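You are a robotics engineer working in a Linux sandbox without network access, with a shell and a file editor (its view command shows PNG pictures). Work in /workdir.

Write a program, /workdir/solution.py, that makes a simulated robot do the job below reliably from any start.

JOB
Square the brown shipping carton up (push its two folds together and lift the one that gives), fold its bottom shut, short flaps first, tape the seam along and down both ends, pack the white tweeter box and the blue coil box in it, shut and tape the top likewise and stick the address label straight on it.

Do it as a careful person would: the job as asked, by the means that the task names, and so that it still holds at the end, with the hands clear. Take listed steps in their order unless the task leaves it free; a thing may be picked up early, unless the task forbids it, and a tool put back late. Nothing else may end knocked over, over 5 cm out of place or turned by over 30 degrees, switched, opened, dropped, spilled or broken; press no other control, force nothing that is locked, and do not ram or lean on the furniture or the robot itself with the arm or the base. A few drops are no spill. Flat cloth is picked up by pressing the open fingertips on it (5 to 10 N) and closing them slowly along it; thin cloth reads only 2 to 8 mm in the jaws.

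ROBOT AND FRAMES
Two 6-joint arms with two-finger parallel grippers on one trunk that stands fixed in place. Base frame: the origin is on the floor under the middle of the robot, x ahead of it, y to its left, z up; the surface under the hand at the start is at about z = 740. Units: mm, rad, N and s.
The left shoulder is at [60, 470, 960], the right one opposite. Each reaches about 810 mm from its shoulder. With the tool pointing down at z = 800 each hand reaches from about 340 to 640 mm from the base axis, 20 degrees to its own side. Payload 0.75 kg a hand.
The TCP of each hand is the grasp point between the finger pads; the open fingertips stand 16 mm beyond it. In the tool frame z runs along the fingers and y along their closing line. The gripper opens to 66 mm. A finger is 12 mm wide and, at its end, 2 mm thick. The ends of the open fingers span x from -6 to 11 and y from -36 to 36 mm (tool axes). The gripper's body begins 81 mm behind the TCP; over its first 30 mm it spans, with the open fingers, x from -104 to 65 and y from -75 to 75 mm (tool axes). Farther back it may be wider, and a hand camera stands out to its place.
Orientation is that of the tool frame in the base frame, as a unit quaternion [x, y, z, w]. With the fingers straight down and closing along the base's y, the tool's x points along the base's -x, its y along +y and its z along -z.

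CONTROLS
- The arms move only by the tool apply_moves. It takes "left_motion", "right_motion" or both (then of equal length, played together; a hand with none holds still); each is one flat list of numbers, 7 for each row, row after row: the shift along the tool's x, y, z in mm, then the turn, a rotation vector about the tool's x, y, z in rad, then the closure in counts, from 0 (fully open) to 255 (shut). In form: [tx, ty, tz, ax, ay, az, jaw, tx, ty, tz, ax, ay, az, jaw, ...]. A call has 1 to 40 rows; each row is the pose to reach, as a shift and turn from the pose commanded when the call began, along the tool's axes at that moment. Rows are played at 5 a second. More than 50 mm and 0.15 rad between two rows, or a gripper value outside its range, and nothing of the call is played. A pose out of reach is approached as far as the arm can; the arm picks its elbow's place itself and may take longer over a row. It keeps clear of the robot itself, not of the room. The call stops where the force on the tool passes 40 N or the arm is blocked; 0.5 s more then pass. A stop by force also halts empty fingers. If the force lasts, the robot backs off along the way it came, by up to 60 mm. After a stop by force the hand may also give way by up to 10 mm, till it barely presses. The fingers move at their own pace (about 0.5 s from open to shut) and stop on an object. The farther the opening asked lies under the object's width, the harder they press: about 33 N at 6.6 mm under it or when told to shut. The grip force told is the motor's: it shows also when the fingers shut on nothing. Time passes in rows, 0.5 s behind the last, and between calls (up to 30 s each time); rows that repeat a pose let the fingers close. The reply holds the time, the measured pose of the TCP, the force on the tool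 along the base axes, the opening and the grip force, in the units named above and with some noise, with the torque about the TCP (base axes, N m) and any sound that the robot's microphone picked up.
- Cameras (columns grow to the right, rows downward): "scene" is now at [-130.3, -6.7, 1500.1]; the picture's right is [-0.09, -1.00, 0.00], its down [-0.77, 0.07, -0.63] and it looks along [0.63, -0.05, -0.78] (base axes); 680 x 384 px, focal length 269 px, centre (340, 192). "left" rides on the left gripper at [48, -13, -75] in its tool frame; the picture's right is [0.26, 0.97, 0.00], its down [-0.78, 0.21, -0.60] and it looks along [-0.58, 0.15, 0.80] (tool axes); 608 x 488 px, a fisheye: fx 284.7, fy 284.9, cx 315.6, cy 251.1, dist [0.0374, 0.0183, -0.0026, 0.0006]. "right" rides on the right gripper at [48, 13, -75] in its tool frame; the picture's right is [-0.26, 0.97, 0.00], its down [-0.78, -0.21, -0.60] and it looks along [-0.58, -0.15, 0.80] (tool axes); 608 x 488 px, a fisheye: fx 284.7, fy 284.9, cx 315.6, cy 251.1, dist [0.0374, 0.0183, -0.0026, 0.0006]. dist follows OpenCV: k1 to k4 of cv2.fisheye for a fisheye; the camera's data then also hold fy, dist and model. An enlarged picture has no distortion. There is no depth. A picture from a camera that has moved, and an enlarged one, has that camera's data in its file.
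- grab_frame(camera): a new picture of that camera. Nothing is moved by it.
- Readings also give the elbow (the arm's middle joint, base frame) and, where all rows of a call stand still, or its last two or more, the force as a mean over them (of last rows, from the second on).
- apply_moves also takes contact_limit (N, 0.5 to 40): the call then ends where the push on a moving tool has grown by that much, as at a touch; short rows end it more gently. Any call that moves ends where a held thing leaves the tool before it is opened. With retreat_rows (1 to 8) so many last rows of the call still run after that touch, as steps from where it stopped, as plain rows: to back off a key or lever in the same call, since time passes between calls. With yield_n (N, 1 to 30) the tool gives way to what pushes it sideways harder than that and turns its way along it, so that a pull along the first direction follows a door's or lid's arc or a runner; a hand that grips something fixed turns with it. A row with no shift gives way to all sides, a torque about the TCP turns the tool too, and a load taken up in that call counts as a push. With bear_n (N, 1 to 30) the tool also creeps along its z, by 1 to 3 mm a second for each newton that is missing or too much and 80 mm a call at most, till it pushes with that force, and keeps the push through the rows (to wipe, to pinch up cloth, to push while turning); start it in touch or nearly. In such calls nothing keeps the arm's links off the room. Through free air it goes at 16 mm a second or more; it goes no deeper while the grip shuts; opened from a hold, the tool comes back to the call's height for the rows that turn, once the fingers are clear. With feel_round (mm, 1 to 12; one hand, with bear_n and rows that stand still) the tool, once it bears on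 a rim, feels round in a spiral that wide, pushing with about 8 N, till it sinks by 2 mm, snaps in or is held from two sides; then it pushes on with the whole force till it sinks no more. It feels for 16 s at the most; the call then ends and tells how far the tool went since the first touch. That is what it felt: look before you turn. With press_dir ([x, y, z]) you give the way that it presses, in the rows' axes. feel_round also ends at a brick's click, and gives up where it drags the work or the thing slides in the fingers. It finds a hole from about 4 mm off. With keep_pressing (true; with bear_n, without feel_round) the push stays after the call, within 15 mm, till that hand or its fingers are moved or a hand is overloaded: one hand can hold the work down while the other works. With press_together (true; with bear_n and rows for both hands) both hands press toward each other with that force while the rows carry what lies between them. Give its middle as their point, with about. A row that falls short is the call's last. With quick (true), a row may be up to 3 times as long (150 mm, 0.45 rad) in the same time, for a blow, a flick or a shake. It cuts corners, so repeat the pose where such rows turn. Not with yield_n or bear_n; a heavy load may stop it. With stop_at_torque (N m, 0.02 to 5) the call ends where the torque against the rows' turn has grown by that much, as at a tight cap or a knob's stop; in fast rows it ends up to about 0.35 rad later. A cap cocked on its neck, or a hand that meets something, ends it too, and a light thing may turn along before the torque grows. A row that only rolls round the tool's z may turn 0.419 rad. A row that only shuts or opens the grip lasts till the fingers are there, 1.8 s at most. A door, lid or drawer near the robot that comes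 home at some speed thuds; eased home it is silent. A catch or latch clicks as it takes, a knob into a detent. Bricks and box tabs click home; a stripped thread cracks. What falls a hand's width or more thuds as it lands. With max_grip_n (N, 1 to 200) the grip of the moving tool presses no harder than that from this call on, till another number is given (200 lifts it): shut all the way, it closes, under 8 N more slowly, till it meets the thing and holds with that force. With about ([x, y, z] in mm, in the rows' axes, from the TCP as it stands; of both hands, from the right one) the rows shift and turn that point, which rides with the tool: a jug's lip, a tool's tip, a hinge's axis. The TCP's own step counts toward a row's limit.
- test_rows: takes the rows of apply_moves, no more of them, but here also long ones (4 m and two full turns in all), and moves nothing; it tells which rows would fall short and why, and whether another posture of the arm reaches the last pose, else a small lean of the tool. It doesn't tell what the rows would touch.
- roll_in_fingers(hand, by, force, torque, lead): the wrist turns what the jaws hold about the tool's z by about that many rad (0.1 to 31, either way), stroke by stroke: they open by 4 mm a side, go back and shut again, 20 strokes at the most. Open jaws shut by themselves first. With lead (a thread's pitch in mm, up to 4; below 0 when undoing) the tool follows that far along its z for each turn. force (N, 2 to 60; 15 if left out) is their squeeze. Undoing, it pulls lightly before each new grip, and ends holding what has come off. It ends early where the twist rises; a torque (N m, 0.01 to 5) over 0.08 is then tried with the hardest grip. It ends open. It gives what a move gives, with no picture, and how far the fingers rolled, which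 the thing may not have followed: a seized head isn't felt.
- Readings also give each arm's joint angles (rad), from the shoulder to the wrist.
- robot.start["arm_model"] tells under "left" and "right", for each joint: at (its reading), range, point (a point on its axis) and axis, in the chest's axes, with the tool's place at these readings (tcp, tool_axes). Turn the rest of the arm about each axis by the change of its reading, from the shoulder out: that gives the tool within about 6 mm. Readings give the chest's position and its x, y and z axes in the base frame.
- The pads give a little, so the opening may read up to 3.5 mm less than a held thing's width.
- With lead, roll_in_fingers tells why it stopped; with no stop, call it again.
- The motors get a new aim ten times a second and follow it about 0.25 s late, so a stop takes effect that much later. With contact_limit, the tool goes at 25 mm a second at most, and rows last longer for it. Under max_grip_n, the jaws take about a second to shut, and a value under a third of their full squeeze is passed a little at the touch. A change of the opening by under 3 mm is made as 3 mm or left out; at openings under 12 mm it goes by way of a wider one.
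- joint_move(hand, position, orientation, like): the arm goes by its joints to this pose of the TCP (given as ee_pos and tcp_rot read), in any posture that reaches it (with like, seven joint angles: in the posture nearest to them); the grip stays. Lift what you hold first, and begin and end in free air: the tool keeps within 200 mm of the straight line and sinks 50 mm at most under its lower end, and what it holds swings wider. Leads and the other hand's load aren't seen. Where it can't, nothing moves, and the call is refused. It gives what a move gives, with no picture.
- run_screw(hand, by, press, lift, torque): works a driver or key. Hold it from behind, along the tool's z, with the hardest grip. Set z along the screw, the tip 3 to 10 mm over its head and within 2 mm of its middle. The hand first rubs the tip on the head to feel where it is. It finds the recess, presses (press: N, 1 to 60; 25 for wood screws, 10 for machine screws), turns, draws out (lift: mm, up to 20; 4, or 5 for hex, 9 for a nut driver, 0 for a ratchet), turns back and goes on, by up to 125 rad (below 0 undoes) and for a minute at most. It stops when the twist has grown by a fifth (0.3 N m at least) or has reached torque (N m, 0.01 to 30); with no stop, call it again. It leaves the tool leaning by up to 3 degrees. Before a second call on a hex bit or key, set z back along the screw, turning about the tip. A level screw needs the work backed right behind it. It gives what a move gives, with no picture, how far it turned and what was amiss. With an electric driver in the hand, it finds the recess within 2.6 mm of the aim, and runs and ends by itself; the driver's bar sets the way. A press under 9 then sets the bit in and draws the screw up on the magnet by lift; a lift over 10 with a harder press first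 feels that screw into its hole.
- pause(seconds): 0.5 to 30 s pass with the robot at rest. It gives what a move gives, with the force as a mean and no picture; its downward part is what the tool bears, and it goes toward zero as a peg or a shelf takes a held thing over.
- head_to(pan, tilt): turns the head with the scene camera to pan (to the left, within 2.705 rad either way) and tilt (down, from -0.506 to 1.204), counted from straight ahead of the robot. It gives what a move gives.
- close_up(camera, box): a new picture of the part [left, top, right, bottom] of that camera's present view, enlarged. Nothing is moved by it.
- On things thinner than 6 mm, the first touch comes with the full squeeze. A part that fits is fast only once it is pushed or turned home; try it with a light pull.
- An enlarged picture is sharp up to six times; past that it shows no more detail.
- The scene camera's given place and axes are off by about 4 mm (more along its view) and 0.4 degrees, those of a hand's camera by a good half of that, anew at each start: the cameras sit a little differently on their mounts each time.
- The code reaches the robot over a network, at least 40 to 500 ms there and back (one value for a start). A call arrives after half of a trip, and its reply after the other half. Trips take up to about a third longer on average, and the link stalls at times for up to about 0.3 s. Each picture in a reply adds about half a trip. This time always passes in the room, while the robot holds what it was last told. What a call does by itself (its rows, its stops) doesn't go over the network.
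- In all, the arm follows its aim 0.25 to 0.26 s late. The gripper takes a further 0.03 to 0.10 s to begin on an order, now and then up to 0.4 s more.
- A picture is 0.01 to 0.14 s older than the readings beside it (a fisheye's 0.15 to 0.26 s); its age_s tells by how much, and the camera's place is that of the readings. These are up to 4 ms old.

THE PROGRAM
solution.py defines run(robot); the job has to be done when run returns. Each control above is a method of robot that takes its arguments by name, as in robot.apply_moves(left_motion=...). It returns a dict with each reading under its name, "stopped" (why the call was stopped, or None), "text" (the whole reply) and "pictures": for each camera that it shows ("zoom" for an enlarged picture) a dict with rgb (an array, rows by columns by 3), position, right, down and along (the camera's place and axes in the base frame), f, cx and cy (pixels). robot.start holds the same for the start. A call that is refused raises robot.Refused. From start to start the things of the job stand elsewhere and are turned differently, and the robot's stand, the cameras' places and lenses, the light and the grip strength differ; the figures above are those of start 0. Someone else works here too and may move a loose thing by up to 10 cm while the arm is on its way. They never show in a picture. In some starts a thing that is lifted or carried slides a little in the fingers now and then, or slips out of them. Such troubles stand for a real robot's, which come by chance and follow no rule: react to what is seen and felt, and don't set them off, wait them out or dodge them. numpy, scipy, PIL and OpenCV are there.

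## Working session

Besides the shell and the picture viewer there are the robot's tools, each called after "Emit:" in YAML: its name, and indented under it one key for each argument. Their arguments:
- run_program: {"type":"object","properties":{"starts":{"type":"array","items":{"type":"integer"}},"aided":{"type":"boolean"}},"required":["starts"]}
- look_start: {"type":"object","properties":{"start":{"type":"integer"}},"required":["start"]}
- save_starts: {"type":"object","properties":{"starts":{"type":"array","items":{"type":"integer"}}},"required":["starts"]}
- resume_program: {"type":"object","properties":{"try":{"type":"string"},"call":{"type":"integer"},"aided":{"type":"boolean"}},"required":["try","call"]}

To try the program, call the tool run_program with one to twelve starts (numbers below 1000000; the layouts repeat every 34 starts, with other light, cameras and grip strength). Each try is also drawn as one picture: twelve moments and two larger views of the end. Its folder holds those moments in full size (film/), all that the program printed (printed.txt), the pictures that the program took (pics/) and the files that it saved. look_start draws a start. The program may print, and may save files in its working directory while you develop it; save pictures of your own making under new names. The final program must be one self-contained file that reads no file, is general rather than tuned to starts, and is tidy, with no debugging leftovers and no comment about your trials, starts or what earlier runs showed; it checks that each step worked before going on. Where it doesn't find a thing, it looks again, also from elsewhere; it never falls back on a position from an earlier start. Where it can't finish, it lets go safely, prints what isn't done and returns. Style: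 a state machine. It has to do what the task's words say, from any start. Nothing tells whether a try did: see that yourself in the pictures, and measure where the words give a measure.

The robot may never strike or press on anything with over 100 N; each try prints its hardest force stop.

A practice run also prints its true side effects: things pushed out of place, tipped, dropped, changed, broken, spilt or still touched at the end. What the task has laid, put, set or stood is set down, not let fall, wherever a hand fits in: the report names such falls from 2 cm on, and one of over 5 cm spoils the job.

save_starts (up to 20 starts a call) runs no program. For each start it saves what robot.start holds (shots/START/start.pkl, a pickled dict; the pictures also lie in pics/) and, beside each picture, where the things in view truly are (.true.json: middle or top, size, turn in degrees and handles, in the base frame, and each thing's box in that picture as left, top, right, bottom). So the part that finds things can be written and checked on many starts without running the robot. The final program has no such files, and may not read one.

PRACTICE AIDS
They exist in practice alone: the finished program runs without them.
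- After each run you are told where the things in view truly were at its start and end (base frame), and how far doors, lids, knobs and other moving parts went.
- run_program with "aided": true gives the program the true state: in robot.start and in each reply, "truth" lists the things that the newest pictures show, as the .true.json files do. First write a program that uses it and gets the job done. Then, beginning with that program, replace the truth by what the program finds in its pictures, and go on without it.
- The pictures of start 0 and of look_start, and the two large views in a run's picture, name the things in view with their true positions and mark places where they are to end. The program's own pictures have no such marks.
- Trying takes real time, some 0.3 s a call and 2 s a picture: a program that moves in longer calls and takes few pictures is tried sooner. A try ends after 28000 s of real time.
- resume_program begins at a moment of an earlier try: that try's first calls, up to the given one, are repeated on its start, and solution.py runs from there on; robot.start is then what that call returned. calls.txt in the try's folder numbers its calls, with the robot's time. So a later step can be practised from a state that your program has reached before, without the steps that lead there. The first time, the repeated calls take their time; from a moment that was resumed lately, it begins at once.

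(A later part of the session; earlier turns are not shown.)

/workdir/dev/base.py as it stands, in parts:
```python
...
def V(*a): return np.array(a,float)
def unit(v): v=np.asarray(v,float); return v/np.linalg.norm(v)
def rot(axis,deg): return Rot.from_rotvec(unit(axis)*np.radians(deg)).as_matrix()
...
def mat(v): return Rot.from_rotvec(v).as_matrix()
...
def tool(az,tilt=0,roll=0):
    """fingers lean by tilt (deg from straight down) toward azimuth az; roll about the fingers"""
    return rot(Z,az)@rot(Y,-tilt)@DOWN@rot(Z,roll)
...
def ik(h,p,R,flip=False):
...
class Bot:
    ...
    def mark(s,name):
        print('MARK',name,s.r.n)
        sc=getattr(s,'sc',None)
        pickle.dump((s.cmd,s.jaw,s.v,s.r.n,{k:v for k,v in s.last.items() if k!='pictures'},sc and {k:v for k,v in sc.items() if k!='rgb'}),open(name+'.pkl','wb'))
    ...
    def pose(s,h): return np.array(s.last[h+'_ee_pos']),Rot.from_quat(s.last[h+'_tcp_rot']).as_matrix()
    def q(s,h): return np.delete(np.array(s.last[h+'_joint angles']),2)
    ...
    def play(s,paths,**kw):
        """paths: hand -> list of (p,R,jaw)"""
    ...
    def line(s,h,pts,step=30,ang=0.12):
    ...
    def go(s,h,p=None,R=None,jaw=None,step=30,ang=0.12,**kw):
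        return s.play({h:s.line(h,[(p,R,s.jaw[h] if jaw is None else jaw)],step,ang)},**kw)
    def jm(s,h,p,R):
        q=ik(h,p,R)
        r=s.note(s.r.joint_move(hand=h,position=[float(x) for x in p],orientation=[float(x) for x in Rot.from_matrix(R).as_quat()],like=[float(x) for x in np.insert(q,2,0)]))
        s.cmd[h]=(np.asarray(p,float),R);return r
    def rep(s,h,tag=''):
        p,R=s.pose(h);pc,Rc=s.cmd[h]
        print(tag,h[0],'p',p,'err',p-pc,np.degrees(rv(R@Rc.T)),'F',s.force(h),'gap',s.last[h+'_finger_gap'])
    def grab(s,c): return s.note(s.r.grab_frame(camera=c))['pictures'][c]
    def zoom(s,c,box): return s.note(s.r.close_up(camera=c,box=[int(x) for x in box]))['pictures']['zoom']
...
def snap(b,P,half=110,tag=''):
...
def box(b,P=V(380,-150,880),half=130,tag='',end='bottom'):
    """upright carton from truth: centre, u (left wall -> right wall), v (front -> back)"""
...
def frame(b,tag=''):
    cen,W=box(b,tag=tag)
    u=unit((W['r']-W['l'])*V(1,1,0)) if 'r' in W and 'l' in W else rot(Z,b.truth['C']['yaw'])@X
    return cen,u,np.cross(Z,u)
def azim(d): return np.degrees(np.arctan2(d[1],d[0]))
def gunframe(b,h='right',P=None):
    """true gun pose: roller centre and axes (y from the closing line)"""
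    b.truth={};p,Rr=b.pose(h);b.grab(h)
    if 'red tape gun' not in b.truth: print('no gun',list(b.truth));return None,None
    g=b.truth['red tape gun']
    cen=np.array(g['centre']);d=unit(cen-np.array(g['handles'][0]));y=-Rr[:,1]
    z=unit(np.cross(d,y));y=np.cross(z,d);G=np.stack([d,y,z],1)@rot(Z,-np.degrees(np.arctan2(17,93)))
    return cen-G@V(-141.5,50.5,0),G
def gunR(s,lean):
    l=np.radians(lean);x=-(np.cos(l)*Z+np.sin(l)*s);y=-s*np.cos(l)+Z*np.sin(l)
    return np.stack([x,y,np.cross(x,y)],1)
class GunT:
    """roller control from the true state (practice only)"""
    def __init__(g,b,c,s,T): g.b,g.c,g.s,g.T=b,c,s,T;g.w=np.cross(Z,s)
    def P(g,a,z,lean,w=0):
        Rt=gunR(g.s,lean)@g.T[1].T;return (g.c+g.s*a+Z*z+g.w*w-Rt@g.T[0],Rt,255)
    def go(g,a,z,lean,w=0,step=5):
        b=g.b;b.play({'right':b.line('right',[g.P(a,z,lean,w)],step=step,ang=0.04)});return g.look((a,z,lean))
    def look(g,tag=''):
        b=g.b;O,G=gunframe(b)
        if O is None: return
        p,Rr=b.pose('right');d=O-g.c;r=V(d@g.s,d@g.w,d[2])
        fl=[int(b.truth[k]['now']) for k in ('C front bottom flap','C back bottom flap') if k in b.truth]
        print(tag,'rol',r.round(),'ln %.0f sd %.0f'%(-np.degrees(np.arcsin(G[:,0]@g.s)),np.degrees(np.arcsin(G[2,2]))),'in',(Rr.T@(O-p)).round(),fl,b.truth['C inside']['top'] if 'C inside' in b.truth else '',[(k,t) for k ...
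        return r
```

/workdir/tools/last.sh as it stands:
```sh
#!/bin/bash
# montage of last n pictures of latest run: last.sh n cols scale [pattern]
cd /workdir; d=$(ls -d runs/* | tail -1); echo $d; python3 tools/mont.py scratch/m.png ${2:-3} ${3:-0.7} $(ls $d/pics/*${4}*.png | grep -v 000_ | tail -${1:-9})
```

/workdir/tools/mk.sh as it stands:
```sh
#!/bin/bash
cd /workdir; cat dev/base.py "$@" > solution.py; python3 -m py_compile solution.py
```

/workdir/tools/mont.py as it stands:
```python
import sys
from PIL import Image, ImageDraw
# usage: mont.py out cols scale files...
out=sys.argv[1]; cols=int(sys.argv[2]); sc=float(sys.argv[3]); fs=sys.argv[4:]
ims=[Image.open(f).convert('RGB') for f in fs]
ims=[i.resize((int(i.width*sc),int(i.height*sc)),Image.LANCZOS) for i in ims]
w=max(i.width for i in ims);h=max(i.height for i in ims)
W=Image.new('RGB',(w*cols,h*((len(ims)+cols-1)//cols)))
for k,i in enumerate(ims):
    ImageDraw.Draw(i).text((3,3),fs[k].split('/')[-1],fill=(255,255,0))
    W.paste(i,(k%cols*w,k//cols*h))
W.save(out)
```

Emit:
resume_program:
  try: "044_start27"
  call: 211
  aided: true

```text
start 27: the program ran to its end; ended at 674 s after 24 calls; force stops 0; side effects: ship gun is still touched; picture: runs/047_start27/film.png
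truly, at the start (base frame, mm): brown shipping carton middle [383.0, -249.0, 742.0], turned -73.0 degrees; white tweeter box middle [339.0, 22.0, 769.0], turned 93.0 degrees; brown shipping carton inside top [340.0, -262.0, 818.0], turned -73.0 degrees; blue coil box middle [330.0, 111.0, 765.0], turned 97.0 degrees; address label middle [507.0, 14.0, 815.0], turned -123.0 degrees; orange parts tray middle [335.0, 66.0, 746.0], turned 95.0 degrees; label feeder middle [529.0, -1.0, 777.0], turned -123.0 degrees; brown shipping carton back wall middle [427.0, -392.0, 751.0], turned to 178.0 degrees (shut 90.0, open 0.0); brown shipping carton back top flap middle [512.0, -365.0, 751.0], turned to 0.0 degrees (shut 90.0, open 0.0); brown shipping carton back bottom flap middle [343.0, -418.0, 751.0], turned to 0.0 degrees (shut 90.0, open 0.0); brown shipping carton left top flap middle [453.0, -190.0, 748.0], turned to 0.0 degrees (shut 90.0, open 0.0); brown shipping carton left wall middle [372.0, -215.0, 748.0], turned to 2.0 degrees (shut 90.0, open 0.0); brown shipping carton front top flap middle [467.0, -222.0, 742.0], turned to 0.0 degrees (shut 90.0, open 0.0); brown shipping carton front bottom flap middle [298.0, -275.0, 742.0], turned to 0.0 degrees (shut 90.0, open 0.0); red tape gun middle [460.0, -595.0, 769.0], turned 10.0 degrees; brown shipping carton left bottom flap middle [291.0, -241.0, 748.0], turned to 0.0 degrees (shut 90.0, open 0.0)
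truly, at the end (base frame, mm): brown shipping carton middle [285.0, -181.0, 866.0], turned -102.0 degrees; white tweeter box middle [335.0, 41.0, 769.0], turned 77.0 degrees; brown shipping carton inside top [360.0, -197.0, 911.0], turned -102.0 degrees; blue coil box middle [330.0, 111.0, 765.0], turned 97.0 degrees; address label middle [507.0, 14.0, 815.0], turned -123.0 degrees; brown shipping carton left bottom flap middle [374.0, -128.0, 912.0], turned to 92.5 degrees (shut 90.0, open 0.0); brown shipping carton left wall middle [383.0, -91.0, 866.0], turned to 87.4 degrees (shut 90.0, open 0.0); brown shipping carton front bottom flap middle [323.0, -189.0, 917.0], turned to 90.4 degrees (shut 90.0, open 0.0); brown shipping carton back bottom flap middle [397.0, -211.0, 917.0], turned to 90.2 degrees (shut 90.0, open 0.0); red tape gun middle [232.0, -541.0, 1000.0], turned 78.0 degrees; brown shipping carton left top flap middle [383.0, -91.0, 782.0], turned to -0.0 degrees (shut 90.0, open 0.0); brown shipping carton back wall middle [434.0, -219.0, 866.0], turned to 92.6 degrees (shut 90.0, open 0.0); brown shipping carton right bottom flap middle [346.0, -273.0, 909.0], turned to 97.0 degrees (shut 90.0, open 0.0); brown shipping carton front top flap middle [285.0, -181.0, 778.0], turned to -0.3 degrees (shut 90.0, open 0.0); brown shipping carton back top flap middle [433.0, -219.0, 778.0], turned to 1.4 degrees (shut 90.0, open 0.0); label feeder middle [529.0, -1.0, 777.0], turned -123.0 degrees
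truly, parts that move: brown shipping carton back wall turns from 90 (shut) to 0 (open) degrees: 178 at the start, 92.6 to 178 on the way, 92.6 at the end; brown shipping carton back top flap turns from 90 (shut) to 0 (open) degrees: 0 at the start, 0 to 1.4 on the way, 1.4 at the end; brown shipping carton back bottom flap turns from 90 (shut) to 0 (open) degrees: 0 at the start, 0 to 90.2 on the way, 90.2 at the end; brown shipping carton left top flap turns from 90 (shut) to 0 (open) degrees: 0 at the start, 0 to 0 on the way, -0 at the end; brown shipping carton left wall turns from 90 (shut) to 0 (open) degrees: 2 at the start, 2 to 87.4 on the way, 87.4 at the end; brown shipping carton front top flap turns from 90 (shut) to 0 (open) degrees: 0 at the start, -0.3 to 0 on the way, -0.3 at the end; brown shipping carton front bottom flap turns from 90 (shut) to 0 (open) degrees: 0 at the start, 0 to 90.4 on the way, 90.4 at the end; brown shipping carton left bottom flap turns from 90 (shut) to 0 (open) degrees: 0 at the start, 0 to 92.5 on the way, 92.5 at the end
(-160, 70, -30) rol [-168.    2.   68.] ln -29 sd 0 in [ 47.  24. 269.] [90, 90] [354.0, -217.0, 911.0] 
(-160, -45, -30) rol [-167.   10.  -49.] ln -29 sd 2 in [ 49.  20. 268.] [90, 90] [354.0, -217.0, 911.0] 
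(-140, -45, -30) rol [-145.   -1.  -49.] ln -29 sd -0 in [ 48.  20. 268.] [90, 90] [354.0, -217.0, 911.0] 
(-128, -45, -30) rol [-131.   -0.  -47.] ln -29 sd 0 in [ 50.  20. 268.] [90, 90] [354.0, -217.0, 911.0] 
(-120, -45, -30) rol [-120.   -2.  -44.] ln -30 sd -0 in [ 47.  23. 268.] [90, 90] [355.0, -212.0, 911.0] 
(-112, -45, -30) rol [-113.   -2.  -44.] ln -30 sd -0 in [ 46.  22. 268.] [90, 90] [357.0, -205.0, 911.0] 
(-108, -25, -30) rol [-110.   -1.  -30.] ln -29 sd 0 in [ 46.  20. 268.] [90, 90] [359.0, -201.0, 911.0] 
(-104, -10, -30) rol [-106.   -3.  -16.] ln -29 sd -0 in [ 46.  20. 269.] [90, 90] [360.0, -197.0, 911.0] 
(-140, -10, -30) rol [-139.    0.  -12.] ln -29 sd -0 in [ 49.  18. 268.] [90, 90] [360.0, -197.0, 911.0] 
(-260, -40, -15) rol [-253.   42.  -42.] ln -16 sd 1 in [ 51.  17. 267.] [90, 90] [360.0, -197.0, 911.0]
```

```bash
cd /workdir; tools/last.sh 2 2 1
```

```text
runs/047_start27
```

View /workdir/scratch/m.png

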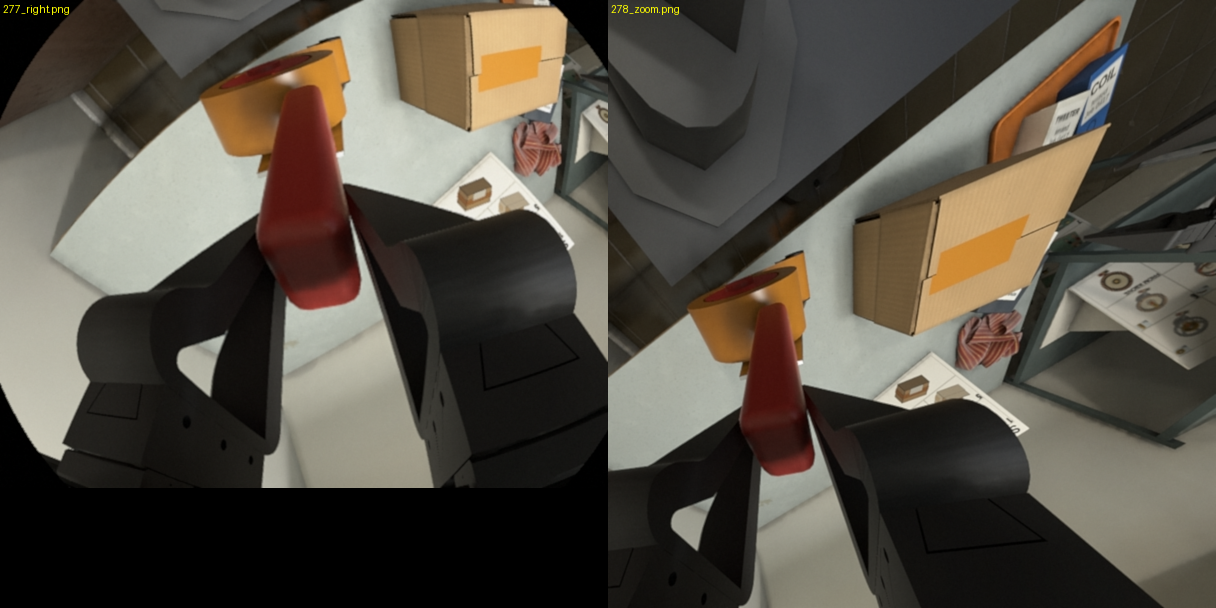

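```bash
cd /workdir
cat > dev/e31.py <<'E'
def run(robot):
    b=Bot(robot,'041_start27/pre');L,R='left','right'
    c=V(357,-219.5,919);u=rot(Z,-104)@X;s=-u
    g=GunT(b,c,s,b.v['T']);b.go(R,b.cmd[R][0]-s*20+Z*10)
    def cal():
        O,G=gunframe(b);pc,Rc=b.cmd[R];g.T=[Rc.T@(O-pc),Rc.T@G]
    def mv(a,z,l,w=0,step=10): b.play({R:b.line(R,[g.P(a,z,l,w)],step=step,ang=0.05)})
    for pen in (6,14,28):
        cal();mv(-145,-55,-45);cal();mv(-135,-55,-45);cal()
        g.go(-125+pen,-55+pen,-45);g.go(-125+pen,-15+pen,-45)
        mv(-150,-20,-45);mv(-260,-40,-15,40,15);b.zoom(R,[380,0,608,183]);mv(-150,-55,-45,0,15)
E
tools/mk.sh dev/e31.py
```

```text
(no output)
```

Emit:
resume_program:
  try: "041_start27"
  call: 177
  aided: true

```text
start 27: the program ran to its end; ended at 660 s after 40 calls; force stops 0; side effects: ship carton back bottom is still touched; ship carton front bottom is still touched; ship gun is still touched; picture: runs/048_start27/film.png
truly, at the start (base frame, mm): brown shipping carton middle [383.0, -249.0, 742.0], turned -73.0 degrees; white tweeter box middle [339.0, 22.0, 769.0], turned 93.0 degrees; brown shipping carton inside top [340.0, -262.0, 818.0], turned -73.0 degrees; blue coil box middle [330.0, 111.0, 765.0], turned 97.0 degrees; address label middle [507.0, 14.0, 815.0], turned -123.0 degrees; orange parts tray middle [335.0, 66.0, 746.0], turned 95.0 degrees; label feeder middle [529.0, -1.0, 777.0], turned -123.0 degrees; brown shipping carton back wall middle [427.0, -392.0, 751.0], turned to 178.0 degrees (shut 90.0, open 0.0); brown shipping carton back top flap middle [512.0, -365.0, 751.0], turned to 0.0 degrees (shut 90.0, open 0.0); brown shipping carton back bottom flap middle [343.0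, -418.0, 751.0], turned to 0.0 degrees (shut 90.0, open 0.0); brown shipping carton left top flap middle [453.0, -190.0, 748.0], turned to 0.0 degrees (shut 90.0, open 0.0); brown shipping carton left wall middle [372.0, -215.0, 748.0], turned to 2.0 degrees (shut 90.0, open 0.0); brown shipping carton front top flap middle [467.0, -222.0, 742.0], turned to 0.0 degrees (shut 90.0, open 0.0); brown shipping carton front bottom flap middle [298.0, -275.0, 742.0], turned to 0.0 degrees (shut 90.0, open 0.0); red tape gun middle [460.0, -595.0, 769.0], turned 10.0 degrees; brown shipping carton left bottom flap middle [291.0, -241.0, 748.0], turned to 0.0 degrees (shut 90.0, open 0.0)
truly, at the end (base frame, mm): brown shipping carton middle [290.0, -195.0, 866.0], turned -103.0 degrees; white tweeter box middle [335.0, 41.0, 769.0], turned 77.0 degrees; brown shipping carton inside top [365.0, -212.0, 911.0], turned -103.0 degrees; blue coil box middle [330.0, 111.0, 765.0], turned 97.0 degrees; address label middle [507.0, 14.0, 815.0], turned -123.0 degrees; brown shipping carton left bottom flap middle [380.0, -143.0, 911.0], turned to 92.5 degrees (shut 90.0, open 0.0); brown shipping carton left wall middle [390.0, -107.0, 866.0], turned to 87.4 degrees (shut 90.0, open 0.0); brown shipping carton front bottom flap middle [328.0, -204.0, 917.0], turned to 90.4 degrees (shut 90.0, open 0.0); brown shipping carton back bottom flap middle [401.0, -228.0, 917.0], turned to 89.5 degrees (shut 90.0, open 0.0); brown shipping carton back wall middle [438.0, -236.0, 866.0], turned to 92.6 degrees (shut 90.0, open 0.0); brown shipping carton left top flap middle [390.0, -107.0, 781.0], turned to -0.0 degrees (shut 90.0, open 0.0); brown shipping carton right bottom flap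 middle [349.0, -288.0, 908.0], turned to 97.7 degrees (shut 90.0, open 0.0); red tape gun middle [287.0, -495.0, 931.0], turned 75.0 degrees; brown shipping carton front top flap middle [287.0, -194.0, 778.0], turned to -5.6 degrees (shut 90.0, open 0.0); brown shipping carton back top flap middle [436.0, -236.0, 778.0], turned to 3.6 degrees (shut 90.0, open 0.0); brown shipping carton right wall middle [339.0, -324.0, 866.0], turned to 87.4 degrees (shut 90.0, open 0.0)
truly, parts that move: brown shipping carton back wall turns from 90 (shut) to 0 (open) degrees: 178 at the start, 92.6 to 178 on the way, 92.6 at the end; brown shipping carton back top flap turns from 90 (shut) to 0 (open) degrees: 0 at the start, 0 to 4.3 on the way, 3.6 at the end; brown shipping carton back bottom flap turns from 90 (shut) to 0 (open) degrees: 0 at the start, 0 to 89.7 on the way, 89.5 at the end; brown shipping carton left top flap turns from 90 (shut) to 0 (open) degrees: 0 at the start, 0 to 0 on the way, -0 at the end; brown shipping carton left wall turns from 90 (shut) to 0 (open) degrees: 2 at the start, 2 to 87.4 on the way, 87.4 at the end; brown shipping carton front top flap turns from 90 (shut) to 0 (open) degrees: 0 at the start, -6.4 to 0 on the way, -5.6 at the end; brown shipping carton front bottom flap turns from 90 (shut) to 0 (open) degrees: 0 at the start, 0 to 90.4 on the way, 90.4 at the end; brown shipping carton left bottom flap turns from 90 (shut) to 0 (open) degrees: 0 at the start, 0 to 92.5 on the way, 92.5 at the end
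(-119, -49, -45) rol [-126.   -2.  -56.] ln -43 sd -0 in [ 57.  12. 267.] [90, 89] [358.0, -216.0, 911.0] 
(-119, -9, -45) rol [-125.   -3.  -22.] ln -43 sd 0 in [ 55.  10. 269.] [90, 89] [358.0, -216.0, 911.0] 
(-111, -41, -45) rol [-126.   -4.  -58.] ln -41 sd -0 in [ 56.  -7. 273.] [90, 89] [358.0, -216.0, 911.0] 
(-111, -1, -45) rol [-126.   -3.  -27.] ln -40 sd 0 in [ 55. -13. 274.] [90, 89] [358.0, -216.0, 911.0] 
(-97, -27, -45) rol [-121.   -6.  -52.] ln -39 sd -1 in [ 54. -31. 273.] [90, 89] [365.0, -213.0, 911.0] 
(-97, 13, -45) rol [-118.   -5.  -16.] ln -40 sd 0 in [ 53. -31. 273.] [90, 89] [366.0, -212.0, 911.0]
```

```bash
cd /workdir; tools/last.sh 3 3 0.7 zoom
```

```text
runs/048_start27
```

View /workdir/scratch/m.png

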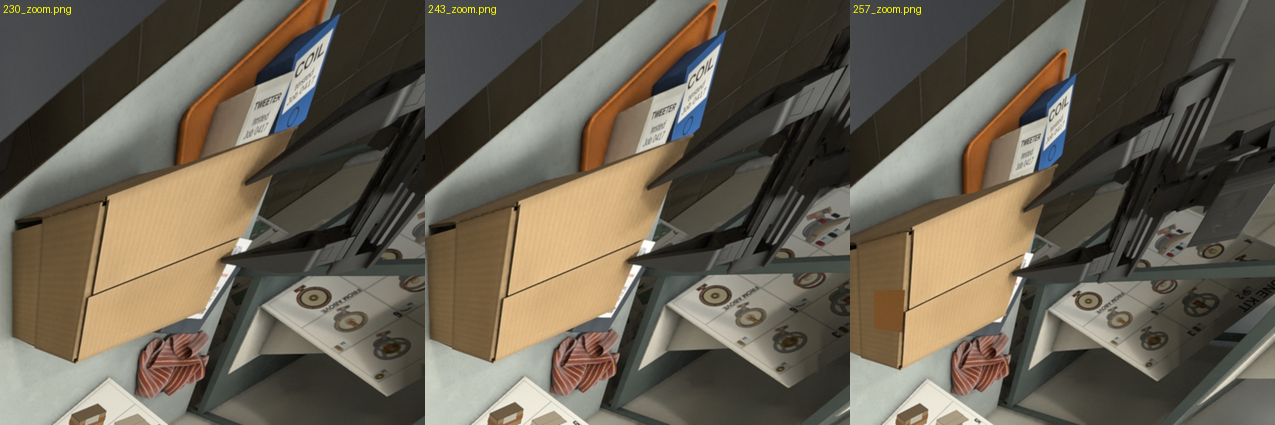

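```bash
cd /workdir
cat > scratch/t.py <<'E'
exec(open('dev/base.py').read())
for c,yaw in ((V(357,-220,919),-104),(V(357,-220,919),-90),(V(357,-240,919),-75),(V(400,-240,847),-90),(V(400,-240,919),-90)):
  u=rot(Z,yaw)@X
  for piv in (0,15):
    out=[]
    for a,z,l,d in ((-30,60,40,0),(-30,12,40,-8),(110,12,50,-8),(125,0,55,15),(125,-60,55,15),(125,-60,35,10)):
        G=gunR(u,-l) if 0 else None
        L=np.radians(l);x=-(np.cos(L)*Z+np.sin(L)*u);y=-u*np.cos(L)+Z*np.sin(L);G=np.stack([x,y,np.cross(x,y)],1)
        p=c+u*a+Z*z+G@V(-234.5,33.5,0)
        Rt=np.stack([-G[:,2],G[:,1],G[:,0]],1);Rt=rot(G[:,2],d)@rot(G[:,1],piv)@Rt
        k=[ik('right',p,Rt,f) for f in (0,1)]
        out.append(np.degrees(k[0]).round().astype(int).tolist() if k[0] is not None else None)
    print(c,yaw,piv,out[0],out[1],out[3],out[4],out[5])
print(Rt[:,2],np.linalg.det(Rt))
E
python3 scratch/t.py
```

```text
[ 357. -220.  919.] -104 0 [8, -20, 96, 37, 87, 25] [13, -19, 102, 29, 83, 27] [-51, -10, 123, 55, 113, -37] [-51, -4, 129, 51, 105, -48] [-28, -23, 122, 43, 93, -17]
[ 357. -220.  919.] -104 15 [5, -11, 89, 43, 101, 22] [9, -10, 95, 35, 97, 22] [-45, -2, 115, 49, 120, -37] [-45, 3, 121, 45, 112, -47] [-25, -13, 114, 40, 104, -16]
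[ 357. -220.  919.] -90 0 [5, -10, 87, 40, 97, 12] [9, -11, 94, 32, 91, 12] [-38, 7, 102, 55, 116, -35] [-38, 12, 108, 51, 109, -44] [-23, -6, 107, 41, 98, -23]
[ 357. -220.  919.] -90 15 [5, 0, 77, 44, 111, 13] [9, -1, 84, 34, 106, 11] [-33, 14, 93, 49, 126, -34] [-33, 18, 99, 45, 119, -43] [-19, 2, 97, 37, 110, -21]
[ 357. -240.  919.] -75 0 [2, 1, 75, 42, 109, 0] [6, -1, 83, 32, 101, -4] [-29, 27, 73, 56, 126, -29] [-29, 30, 79, 51, 120, -39] [-18, 11, 85, 38, 108, -29]
[ 357. -240.  919.] -75 15 [5, 11, 62, 43, 124, 3] [8, 9, 72, 32, 117, -1] [-25, 35, 60, 53, 139, -27] [-25, 37, 67, 46, 132, -37] [-14, 20, 73, 33, 122, -27]
[ 400. -240.  847.] -90 0 [1, -4, 94, 40, 89, 1] [5, -3, 99, 32, 82, 1] [-37, 21, 98, 53, 110, -42] [-37, 27, 101, 51, 104, -49] [-23, 6, 106, 41, 89, -31]
[ 400. -240.  847.] -90 15 [2, 6, 83, 40, 105, 2] [5, 7, 88, 32, 98, 1] [-32, 27, 87, 47, 120, -40] [-32, 33, 90, 43, 114, -47] [-19, 15, 95, 35, 102, -28]
[ 400. -240.  919.] -90 0 [1, -2, 78, 41, 100, 10] [5, -3, 86, 32, 94, 8] [-37, 15, 91, 57, 116, -31] [-37, 20, 97, 53, 111, -40] [-23, 2, 96, 41, 99, -23]
[ 400. -240.  919.] -90 15 [2, 8, 66, 44, 115, 12] [5, 7, 74, 34, 110, 9] [-32, 23, 80, 53, 128, -29] [-32, 26, 86, 47, 122, -38] [-19, 11, 85, 37, 113, -20]
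[-0.3  0.7 -0.7] 0.9999999999999998
```

```bash
cd /workdir; python3 - <<'E'
s=open('dev/base.py').read()
s=s.replace("d=unit(cen-np.array(g['handles'][0]));y=-Rr[:,1]","d=unit(cen-np.array(g['handles'][0]));y=Rr[:,1]*b.v.get('gs',-1)")
s=s.replace("""    def P(g,a,z,lean,w=0):
        Rt=gunR(g.s,lean)@g.T[1].T;return (g.c+g.s*a+Z*z+g.w*w-Rt@g.T[0],Rt,255)
    def go(g,a,z,lean,w=0,step=5):
        b=g.b;b.play({'right':b.line('right',[g.P(a,z,lean,w)],step=step,ang=0.04)});return g.look((a,z,lean))""",
"""    def P(g,a,z,lean,w=0,top=0,wall=0):
        Rt=gunR(g.s,lean)@g.T[1].T;r=Rt@g.T[0];f=Z*top+g.s*wall
        return (g.c+g.s*a+Z*z+g.w*w-r-f/1.0,mat(-np.cross(r,f)/4200)@Rt,255)
    def mv(g,*P,step=8,ang=0.05): g.b.play({'right':g.b.line('right',[g.P(*p) for p in P],step=step,ang=ang)})
    def go(g,*p,step=5): g.mv(p,step=step);return g.look(p)
    def cal(g):
        O,G=gunframe(g.b);pc,Rc=g.b.cmd['right'];g.T=[Rc.T@(O-pc),Rc.T@G]""")
open('dev/base.py','w').write(s)
E
cat > dev/e32.py <<'E'
def run(robot):
    b=Bot(robot,'033_start27/held');L,R='left','right';b.v['gs']=1
    yaw=10;x=rot(Z,yaw)@X;h=V(371,-628,766)
    Rg=tool(yaw)
    def inhand(tag):
        O,G=gunframe(b);p,Rr=b.pose(R);print(tag,'in',(Rr.T@(O-p)).round(),'O',O.round(),'el %.0f'%np.degrees(np.arcsin(-G[2,0])))
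    b.go(R,V(*b.cmd[R][0][:2],1100))
    b.jm(R,h+Z*250,Rg)
    b.play({R:b.line(R,[(h+Z*60,Rg,0),(h,Rg,0)],step=20)})
    b.play({R:[(h,Rg,255)]*5})
    o=h+x*245-Z*26
    def arc(e,t): e=np.radians(e);return (o+(-245*np.cos(e)+26*np.sin(e))*x+(245*np.sin(e)+26*np.cos(e))*Z,tool(yaw,t))
    for seq in ([(10,0),(20,0),(30,5)],[(40,15),(50,25)],[(58,30)],[(66,35)],[(70,40)]):
        b.play({R:b.line(R,[arc(*s) for s in seq],step=15,ang=0.08)});inhand(seq[-1])
    p=arc(70,40)[0]
    b.go(R,p+Z*20,tool(yaw,45));inhand(45)
    b.v.update(o=o,x=x);b.mark('gun')
    c=V(357,-219.5,919);u=rot(Z,-104)@X
    g=GunT(b,c,u,None);g.cal()
    b.play({R:b.line(R,[(V(430,-560,1130),tool(yaw,10))],step=15,ang=0.08)})
    g.mv((60,60,30),step=15);g.cal();g.go(-25,45,20,step=15);g.cal();g.go(-25,30,20);g.cal()
    b.v['T']=g.T;b.mark('pre');snap(b,c,90)
E
tools/mk.sh dev/e32.py
```

```text
(no output)
```

Emit:
resume_program:
  try: "033_start27"
  call: 163
  aided: true

```text
start 27: the program ran to its end; ended at 616 s after 27 calls; force stops 0; side effects: ship carton back bottom is still touched; ship carton front bottom is still touched; ship gun is still touched; picture: runs/049_start27/film.png
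truly, at the start (base frame, mm): brown shipping carton middle [383.0, -249.0, 742.0], turned -73.0 degrees; white tweeter box middle [339.0, 22.0, 769.0], turned 93.0 degrees; brown shipping carton inside top [340.0, -262.0, 818.0], turned -73.0 degrees; blue coil box middle [330.0, 111.0, 765.0], turned 97.0 degrees; address label middle [507.0, 14.0, 815.0], turned -123.0 degrees; orange parts tray middle [335.0, 66.0, 746.0], turned 95.0 degrees; label feeder middle [529.0, -1.0, 777.0], turned -123.0 degrees; brown shipping carton back wall middle [427.0, -392.0, 751.0], turned to 178.0 degrees (shut 90.0, open 0.0); brown shipping carton back top flap middle [512.0, -365.0, 751.0], turned to 0.0 degrees (shut 90.0, open 0.0); brown shipping carton back bottom flap middle [343.0, -418.0, 751.0], turned to 0.0 degrees (shut 90.0, open 0.0); brown shipping carton left top flap middle [453.0, -190.0, 748.0], turned to 0.0 degrees (shut 90.0, open 0.0); brown shipping carton left wall middle [372.0, -215.0, 748.0], turned to 2.0 degrees (shut 90.0, open 0.0); brown shipping carton front top flap middle [467.0, -222.0, 742.0], turned to 0.0 degrees (shut 90.0, open 0.0); brown shipping carton front bottom flap middle [298.0, -275.0, 742.0], turned to 0.0 degrees (shut 90.0, open 0.0); red tape gun middle [460.0, -595.0, 769.0], turned 10.0 degrees; brown shipping carton left bottom flap middle [291.0, -241.0, 748.0], turned to 0.0 degrees (shut 90.0, open 0.0)
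truly, at the end (base frame, mm): brown shipping carton middle [306.0, -189.0, 873.0], turned -104.0 degrees; white tweeter box middle [335.0, 41.0, 769.0], turned 77.0 degrees; brown shipping carton inside top [382.0, -204.0, 917.0], turned -104.0 degrees; blue coil box middle [330.0, 111.0, 765.0], turned 97.0 degrees; address label middle [507.0, 14.0, 815.0], turned -123.0 degrees; brown shipping carton left bottom flap middle [398.0, -136.0, 911.0], turned to 92.5 degrees (shut 90.0, open 0.0); brown shipping carton left wall middle [408.0, -104.0, 862.0], turned to 87.4 degrees (shut 90.0, open 0.0); brown shipping carton front bottom flap middle [345.0, -194.0, 923.0], turned to 90.4 degrees (shut 90.0, open 0.0); brown shipping carton back bottom flap middle [418.0, -220.0, 923.0], turned to 90.5 degrees (shut 90.0, open 0.0); red tape gun middle [384.0, -210.0, 1108.0], turned 39.0 degrees; brown shipping carton back wall middle [453.0, -234.0, 873.0], turned to 92.6 degrees (shut 90.0, open 0.0); brown shipping carton left top flap middle [405.0, -112.0, 778.0], turned to 0.0 degrees (shut 90.0, open 0.0); brown shipping carton right bottom flap middle [364.0, -280.0, 922.0], turned to 97.7 degrees (shut 90.0, open 0.0); brown shipping carton front top flap middle [292.0, -195.0, 787.0], turned to -17.8 degrees (shut 90.0, open 0.0); brown shipping carton right wall middle [352.0, -320.0, 884.0], turned to 87.4 degrees (shut 90.0, open 0.0); label feeder middle [529.0, -1.0, 777.0], turned -123.0 degrees
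truly, parts that move: brown shipping carton back wall turns from 90 (shut) to 0 (open) degrees: 178 at the start, 92.6 to 178 on the way, 92.6 at the end; brown shipping carton back top flap turns from 90 (shut) to 0 (open) degrees: 0 at the start, 0 to 2.4 on the way, 2.4 at the end; brown shipping carton back bottom flap turns from 90 (shut) to 0 (open) degrees: 0 at the start, 0 to 90.5 on the way, 90.5 at the end; brown shipping carton left top flap turns from 90 (shut) to 0 (open) degrees: 0 at the start, 0 to 0 on the way, 0 at the end; brown shipping carton left wall turns from 90 (shut) to 0 (open) degrees: 2 at the start, 2 to 87.4 on the way, 87.4 at the end; brown shipping carton front top flap turns from 90 (shut) to 0 (open) degrees: 0 at the start, -17.8 to 0 on the way, -17.8 at the end; brown shipping carton front bottom flap turns from 90 (shut) to 0 (open) degrees: 0 at the start, 0 to 90.4 on the way, 90.4 at the end; brown shipping carton left bottom flap turns from 90 (shut) to 0 (open) degrees: 0 at the start, 0 to 92.6 on the way, 92.5 at the end
(30, 5) in [-214.  -35.  103.] O [ 625. -612.  766.] el 25
(50, 25) in [-121.  -37.  211.] O [ 659. -605.  763.] el 40
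(58, 30) in [-65. -41. 236.] O [ 668. -610.  761.] el 49
(66, 35) in [-25. -40. 244.] O [ 687. -608.  768.] el 53
(70, 40) in [  9. -41. 246.] O [ 695. -608.  766.] el 56
45 in [ 13. -38. 246.] O [ 709. -599.  775.] el 53
MARK gun 179
(-25, 45, 20) rol [ 4. 27. 58.] ln 15 sd 6 in [ -7. -54. 244.] [90, 89] [369.0, -211.0, 915.0] 
(-25, 30, 20) rol [-11.  55.  42.] ln 18 sd 12 in [-59. -59. 235.] [90, 90] [382.0, -204.0, 917.0] 
MARK pre 189
SNAP  bb=90 fb=90 ft=-18 lb=92 lw=87 rb=98 rw=87 th=87 C ([306, -189, 873], -104, 90) I [382, -204, 917]
```

```bash
cd /workdir; tools/last.sh 2 2 1
```

```text
runs/049_start27
```

View /workdir/scratch/m.png

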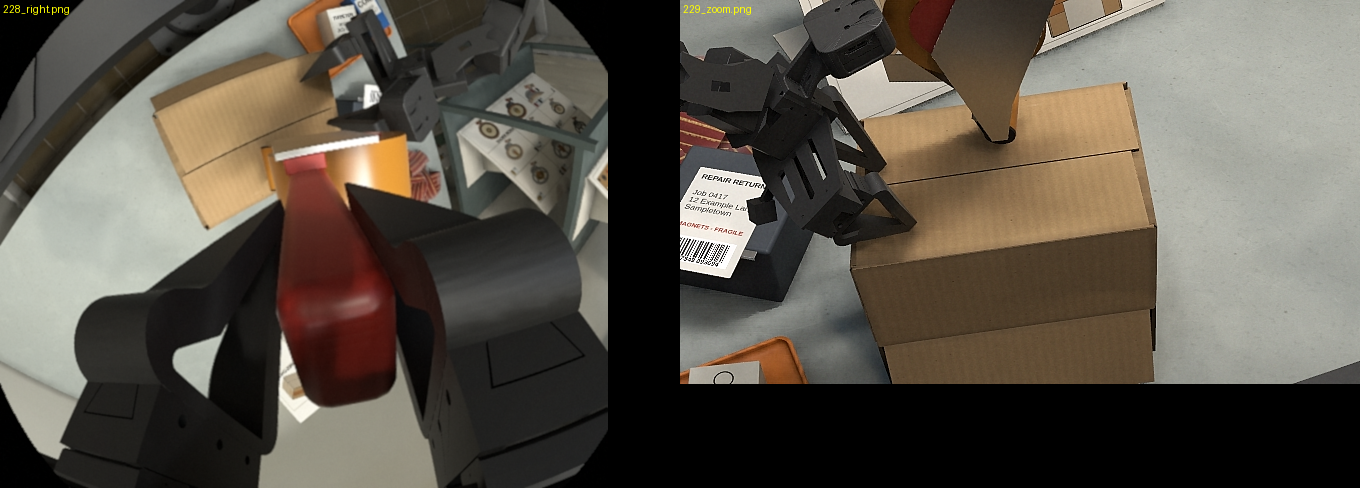

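```bash
cd /workdir
cat > dev/e33.py <<'E'
def run(robot):
    b=Bot(robot,'031_start27/s4');L,R='left','right';b.v['gs']=1
    c,u,v=frame(b);C=V(*c[:2],917.5)
    RL=tool(azim(u),40,180);RR=tool(azim(-u),30,180)
    def PL(a,z,uu=-60,j=255): return (C+u*uu-v*(76-a)+Z*(z+2)-RL[:,2]*16,RL,j)
    def PR(a,z,uu=-55): return (C+u*uu+v*(76-a)+Z*(z+2)-RR[:,2]*16,RR,255)
    def both(seq,step=6): b.play({L:b.line(L,[PL(*s) for s in seq],step=step),R:b.line(R,[PR(*s) for s in seq],step=step)})
    b.jm(L,PL(-30,150,-100)[0],RL);print(np.degrees(b.q(L)))
    b.play({R:b.line(R,[PR(-30,130)])},max_grip_n=200)
    both([(-30,100),(-30,58)],15)
    both([(-8,58),(12,56),(29,50),(42,38),(50,20),(52,6),(52,-4)]);box(b)
    b.go(R,PR(52,-3,30)[0],step=10)
    b.play({L:b.line(L,[PL(52,5),PL(64,6,-70,128),PL(76,6,-80,0),PL(76,6,-80,0),PL(76,-9,-80,0)],step=6)});box(b);b.rep(L)
    b.go(R,PR(52,100,60)[0],step=15);c,u,v=frame(b);c[2]=919;b.rep(L)
    b.v.update(c=c,u=u);b.mark('held')
    yaw=10;x=rot(Z,yaw)@X;h=V(371,-628,766)
    Rg=tool(yaw)
    def inhand(tag):
        O,G=gunframe(b);p,Rr=b.pose(R);print(tag,'in',(Rr.T@(O-p)).round(),'O',O.round(),'el %.0f'%np.degrees(np.arcsin(-G[2,0])))
    b.go(R,V(*b.cmd[R][0][:2],1100))
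    b.jm(R,h+Z*250,Rg)
    b.play({R:b.line(R,[(h+Z*60,Rg,0),(h,Rg,0)],step=20)})
    b.play({R:[(h,Rg,255)]*5})
    o=h+x*245-Z*26
    def arc(e,t): e=np.radians(e);return (o+(-245*np.cos(e)+26*np.sin(e))*x+(245*np.sin(e)+26*np.cos(e))*Z,tool(yaw,t))
    b.play({R:b.line(R,[arc(*s) for s in [(10,0),(20,0),(30,5),(40,15),(48,30),(50,50)]],step=15,ang=0.08)});inhand('')
    b.v.update(o=o,x=x);b.mark('gun')
    g=GunT(b,c,u,None);g.cal()
    b.play({R:b.line(R,[(b.cmd[R][0]+Z*20,tool(yaw,25)),(V(430,-560,1130),tool(yaw,10))],step=15,ang=0.08)})
    g.mv((80,60,35),step=15);g.cal();g.go(-20,45,30,step=15);g.cal();g.go(-20,30,30);g.cal()
    b.v['T']=g.T;b.mark('pre');snap(b,c,90)
    g.go(-20,12,30,0,5);g.go(30,12,30,0,5);g.go(80,12,40,0,5);g.go(110,12,45,0,5);snap(b,c,90)
    g.go(124,5,50,0,3,3);g.go(125.5,-15,55,0,0,5);g.go(125.5,-58,55,0,0,5);snap(b,c,90)
    g.go(125.5,-58,42,0,0,4);g.go(125.5,-58,34,0,0,3);g.go(150,-50,45);snap(b,c,90)
    g.go(260,-40,30,step=15);b.grab(R);b.mark('taped')
E
tools/mk.sh dev/e33.py
```

```text
(no output)
```

Emit:
resume_program:
  try: "031_start27"
  call: 138
  aided: true

```text
start 27: the program ran to its end; ended at 640 s after 54 calls; force stops 0; side effects: ship carton front bottom is still touched; ship gun is still touched; picture: runs/050_start27/film.png
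truly, at the start (base frame, mm): brown shipping carton middle [383.0, -249.0, 742.0], turned -73.0 degrees; white tweeter box middle [339.0, 22.0, 769.0], turned 93.0 degrees; brown shipping carton inside top [340.0, -262.0, 818.0], turned -73.0 degrees; blue coil box middle [330.0, 111.0, 765.0], turned 97.0 degrees; address label middle [507.0, 14.0, 815.0], turned -123.0 degrees; orange parts tray middle [335.0, 66.0, 746.0], turned 95.0 degrees; label feeder middle [529.0, -1.0, 777.0], turned -123.0 degrees; brown shipping carton back wall middle [427.0, -392.0, 751.0], turned to 178.0 degrees (shut 90.0, open 0.0); brown shipping carton back top flap middle [512.0, -365.0, 751.0], turned to 0.0 degrees (shut 90.0, open 0.0); brown shipping carton back bottom flap middle [343.0, -418.0, 751.0], turned to 0.0 degrees (shut 90.0, open 0.0); brown shipping carton left top flap middle [453.0, -190.0, 748.0], turned to 0.0 degrees (shut 90.0, open 0.0); brown shipping carton left wall middle [372.0, -215.0, 748.0], turned to 2.0 degrees (shut 90.0, open 0.0); brown shipping carton front top flap middle [467.0, -222.0, 742.0], turned to 0.0 degrees (shut 90.0, open 0.0); brown shipping carton front bottom flap middle [298.0, -275.0, 742.0], turned to 0.0 degrees (shut 90.0, open 0.0); red tape gun middle [460.0, -595.0, 769.0], turned 10.0 degrees; brown shipping carton left bottom flap middle [291.0, -241.0, 748.0], turned to 0.0 degrees (shut 90.0, open 0.0)
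truly, at the end (base frame, mm): brown shipping carton middle [289.0, -194.0, 866.0], turned -102.0 degrees; white tweeter box middle [335.0, 41.0, 769.0], turned 77.0 degrees; brown shipping carton inside top [364.0, -210.0, 911.0], turned -102.0 degrees; blue coil box middle [330.0, 111.0, 765.0], turned 97.0 degrees; address label middle [507.0, 14.0, 815.0], turned -123.0 degrees; brown shipping carton left bottom flap middle [377.0, -141.0, 912.0], turned to 91.0 degrees (shut 90.0, open 0.0); brown shipping carton left wall middle [387.0, -104.0, 866.0], turned to 87.4 degrees (shut 90.0, open 0.0); brown shipping carton front bottom flap middle [327.0, -202.0, 917.0], turned to 90.3 degrees (shut 90.0, open 0.0); brown shipping carton back bottom flap middle [401.0, -224.0, 917.0], turned to 90.4 degrees (shut 90.0, open 0.0); red tape gun middle [263.0, -507.0, 1016.0], turned 79.0 degrees; brown shipping carton back wall middle [438.0, -232.0, 867.0], turned to 92.6 degrees (shut 90.0, open 0.0); brown shipping carton left top flap middle [387.0, -104.0, 781.0], turned to -0.0 degrees (shut 90.0, open 0.0); brown shipping carton right bottom flap middle [350.0, -286.0, 908.0], turned to 97.6 degrees (shut 90.0, open 0.0); brown shipping carton front top flap middle [287.0, -194.0, 778.0], turned to -4.0 degrees (shut 90.0, open 0.0); brown shipping carton back top flap middle [437.0, -232.0, 778.0], turned to 1.2 degrees (shut 90.0, open 0.0); brown shipping carton right wall middle [341.0, -323.0, 866.0], turned to 87.4 degrees (shut 90.0, open 0.0)
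truly, parts that move: brown shipping carton back wall turns from 90 (shut) to 0 (open) degrees: 178 at the start, 87.6 to 178 on the way, 92.6 at the end; brown shipping carton back top flap turns from 90 (shut) to 0 (open) degrees: 0 at the start, 0 to 2.7 on the way, 1.2 at the end; brown shipping carton back bottom flap turns from 90 (shut) to 0 (open) degrees: 0 at the start, -4.2 to 90.4 on the way, 90.4 at the end; brown shipping carton left top flap turns from 90 (shut) to 0 (open) degrees: 0 at the start, 0 to 0 on the way, -0 at the end; brown shipping carton left wall turns from 90 (shut) to 0 (open) degrees: 2 at the start, 2 to 92.4 on the way, 87.4 at the end; brown shipping carton front top flap turns from 90 (shut) to 0 (open) degrees: 0 at the start, -5.3 to 1.4 on the way, -4 at the end; brown shipping carton front bottom flap turns from 90 (shut) to 0 (open) degrees: 0 at the start, -0.7 to 90.4 on the way, 90.3 at the end; brown shipping carton left bottom flap turns from 90 (shut) to 0 (open) degrees: 0 at the start, 0 to 91 on the way, 91 at the end
BOX  [ 369.5 -199.   866. ] yaw -92.0 tilt 90 th [89.7] bb=-4 lb=90 rb=98 
[ 63.7  24.5  61.7  20.2  59.9 147.2]
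BOX  [ 356.  -204.5  866. ] yaw -100.0 tilt 90 th [92.4] bb=90 fb=90 lb=90 rb=98 
BOX  [ 350.5 -219.5  866. ] yaw -105.0 tilt 90 th [87.4] bb=90 fb=90 ft=-2 lb=91 rb=98 
 l p [ 361.5 -119.5  935.8] err [-10.4 -10.8  13. ] [-1.7  1.2  0.4] F [ 10.3 -22.5  17.6] gap 66.0
BOX  [ 352.  -219.5  867. ] yaw -106.0 tilt 90 th [87.4] bb=90 fb=90 ft=-3 lb=91 rb=98 
 l p [ 363.3 -118.5  936. ] err [-8.6 -9.8 13.2] [-1.9  1.   0.5] F [  8.2 -18.5  17.2] gap 66.0
MARK held 149
 in [ -6. -35. 244.] O [ 661. -602.  764.] el 43
MARK gun 155
(-20, 45, 30) rol [-27.  -1.  48.] ln 31 sd 1 in [-50. -35. 244.] [90, 89] [354.0, -214.0, 913.0] 
(-20, 30, 30) rol [-24.   1.  36.] ln 31 sd 0 in [-49. -37. 244.] [90, 89] [354.0, -214.0, 913.0] 
MARK pre 165
SNAP  bb=90 fb=90 ft=-4 lb=91 lw=87 rb=98 rw=87 th=87 C ([280, -194, 868], -106, 90) I [354, -214, 913]
(-20, 12, 30, 0, 5) rol [-9.  2. 12.] ln 27 sd 1 in [-50. -32. 244.] [90, 90] [354.0, -214.0, 911.0] 
(30, 12, 30, 0, 5) rol [24.  3. 11.] ln 30 sd 1 in [-51. -17. 245.] [90, 90] [354.0, -214.0, 911.0] 
(80, 12, 40, 0, 5) rol [81.  1. 11.] ln 39 sd 1 in [-49. -16. 245.] [90, 90] [354.0, -214.0, 911.0] 
(110, 12, 45, 0, 5) rol [169.  -4. -25.] ln 30 sd -1 in [-43. -58. 241.] [90, 90] [354.0, -214.0, 911.0] 
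SNAP  bb=90 bt=2 fb=90 ft=-3 lb=91 lw=87 rb=98 rw=87 th=87 C ([280, -193, 866], -106, 90) I [354, -214, 911]
(124, 5, 50, 0, 3, 3) rol [144. -11. -15.] ln 45 sd -1 in [-38. -62. 241.] [90, 90] [354.0, -214.0, 911.0] 
(125.5, -15, 55, 0, 0, 5) rol [122. -15. -17.] ln 57 sd -2 in [-35. -77. 238.] [90, 90] [356.0, -213.0, 912.0] 
(125.5, -58, 55, 0, 0, 5) rol [119. -18. -54.] ln 57 sd -2 in [-31. -79. 238.] [90, 90] [362.0, -211.0, 912.0] 
SNAP  bb=90 bt=3 fb=90 ft=-5 lb=91 lw=87 rb=98 rw=87 th=87 C ([287, -193, 867], -104, 90) I [362, -211, 912]
(125.5, -58, 42, 0, 0, 4) rol [117. -22. -61.] ln 45 sd -3 in [-37. -77. 238.] [90, 90] [364.0, -210.0, 912.0] 
(125.5, -58, 34, 0, 0, 3) rol [124. -13. -66.] ln 35 sd -3 in [-42. -75. 237.] [90, 90] [365.0, -210.0, 911.0] 
(150, -50, 45) rol [182. -14. -75.] ln 37 sd -2 in [-38. -76. 237.] [90, 90] [365.0, -210.0, 911.0] 
SNAP  bb=90 fb=90 ft=-4 lb=91 lw=87 rb=98 rw=87 th=87 C ([289, -194, 866], -102, 90) I [365, -210, 911]
(260, -40, 30) rol [294. -12. -53.] ln 22 sd -2 in [-39. -76. 236.] [90, 90] [364.0, -210.0, 911.0] 
MARK taped 192
```

```bash
cd /workdir; cd runs/050_start27/pics; F="$(ls *zoom.png | tail -4) $(ls *right.png | tail -1)"; python3 /workdir/tools/mont.py /workdir/scratch/m.png 3 0.66 $F
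```

```text
(no output)
```

View /workdir/scratch/m.png

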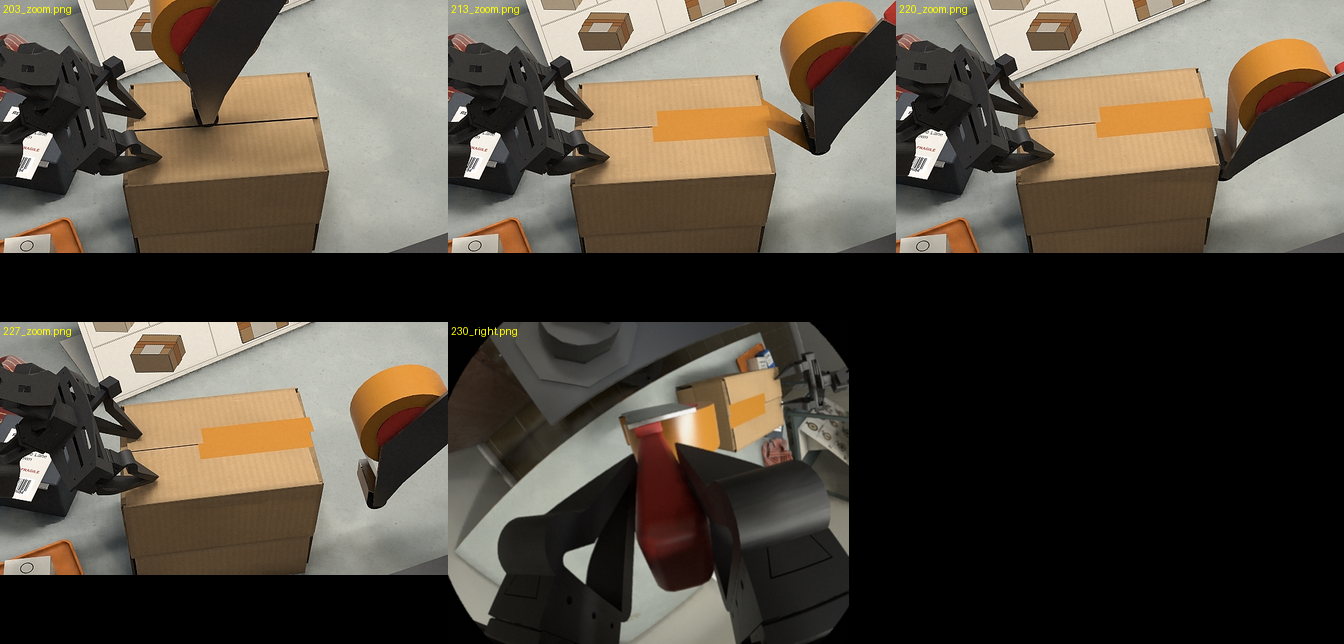

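```bash
cd /workdir
cat > dev/e34.py <<'E'
def run(robot):
    b=Bot(robot,'050_start27/pre');L,R='left','right'
    c,u,v=frame(b);c[2]=919
    g=GunT(b,c,u,b.v['T']);g.cal()
    def gap(): print('   gap',b.last['right_finger_gap'])
    g.go(-20,30,22);g.cal();gap()
    g.go(-20,-3,22);g.go(100,-3,22);g.go(112,20,45);g.go(140,5,72);g.cal();g.go(140,-10,72);g.cal();gap()
    g.go(112,-8,72);gap();g.go(112,-55,72);gap()
    g.go(160,-55,72);snap(b,c+u*100,50)
    g.go(140,-55,55);g.cal();g.go(135,-55,35);g.cal();g.go(124,-55,33);g.go(160,-55,45);snap(b,c+u*100,50)
    g.go(230,-20,30,110,step=15);b.zoom(R,[300,0,608,248]);b.v['T']=g.T;b.mark('taped')
E
tools/mk.sh dev/e34.py
```

```text
(no output)
```

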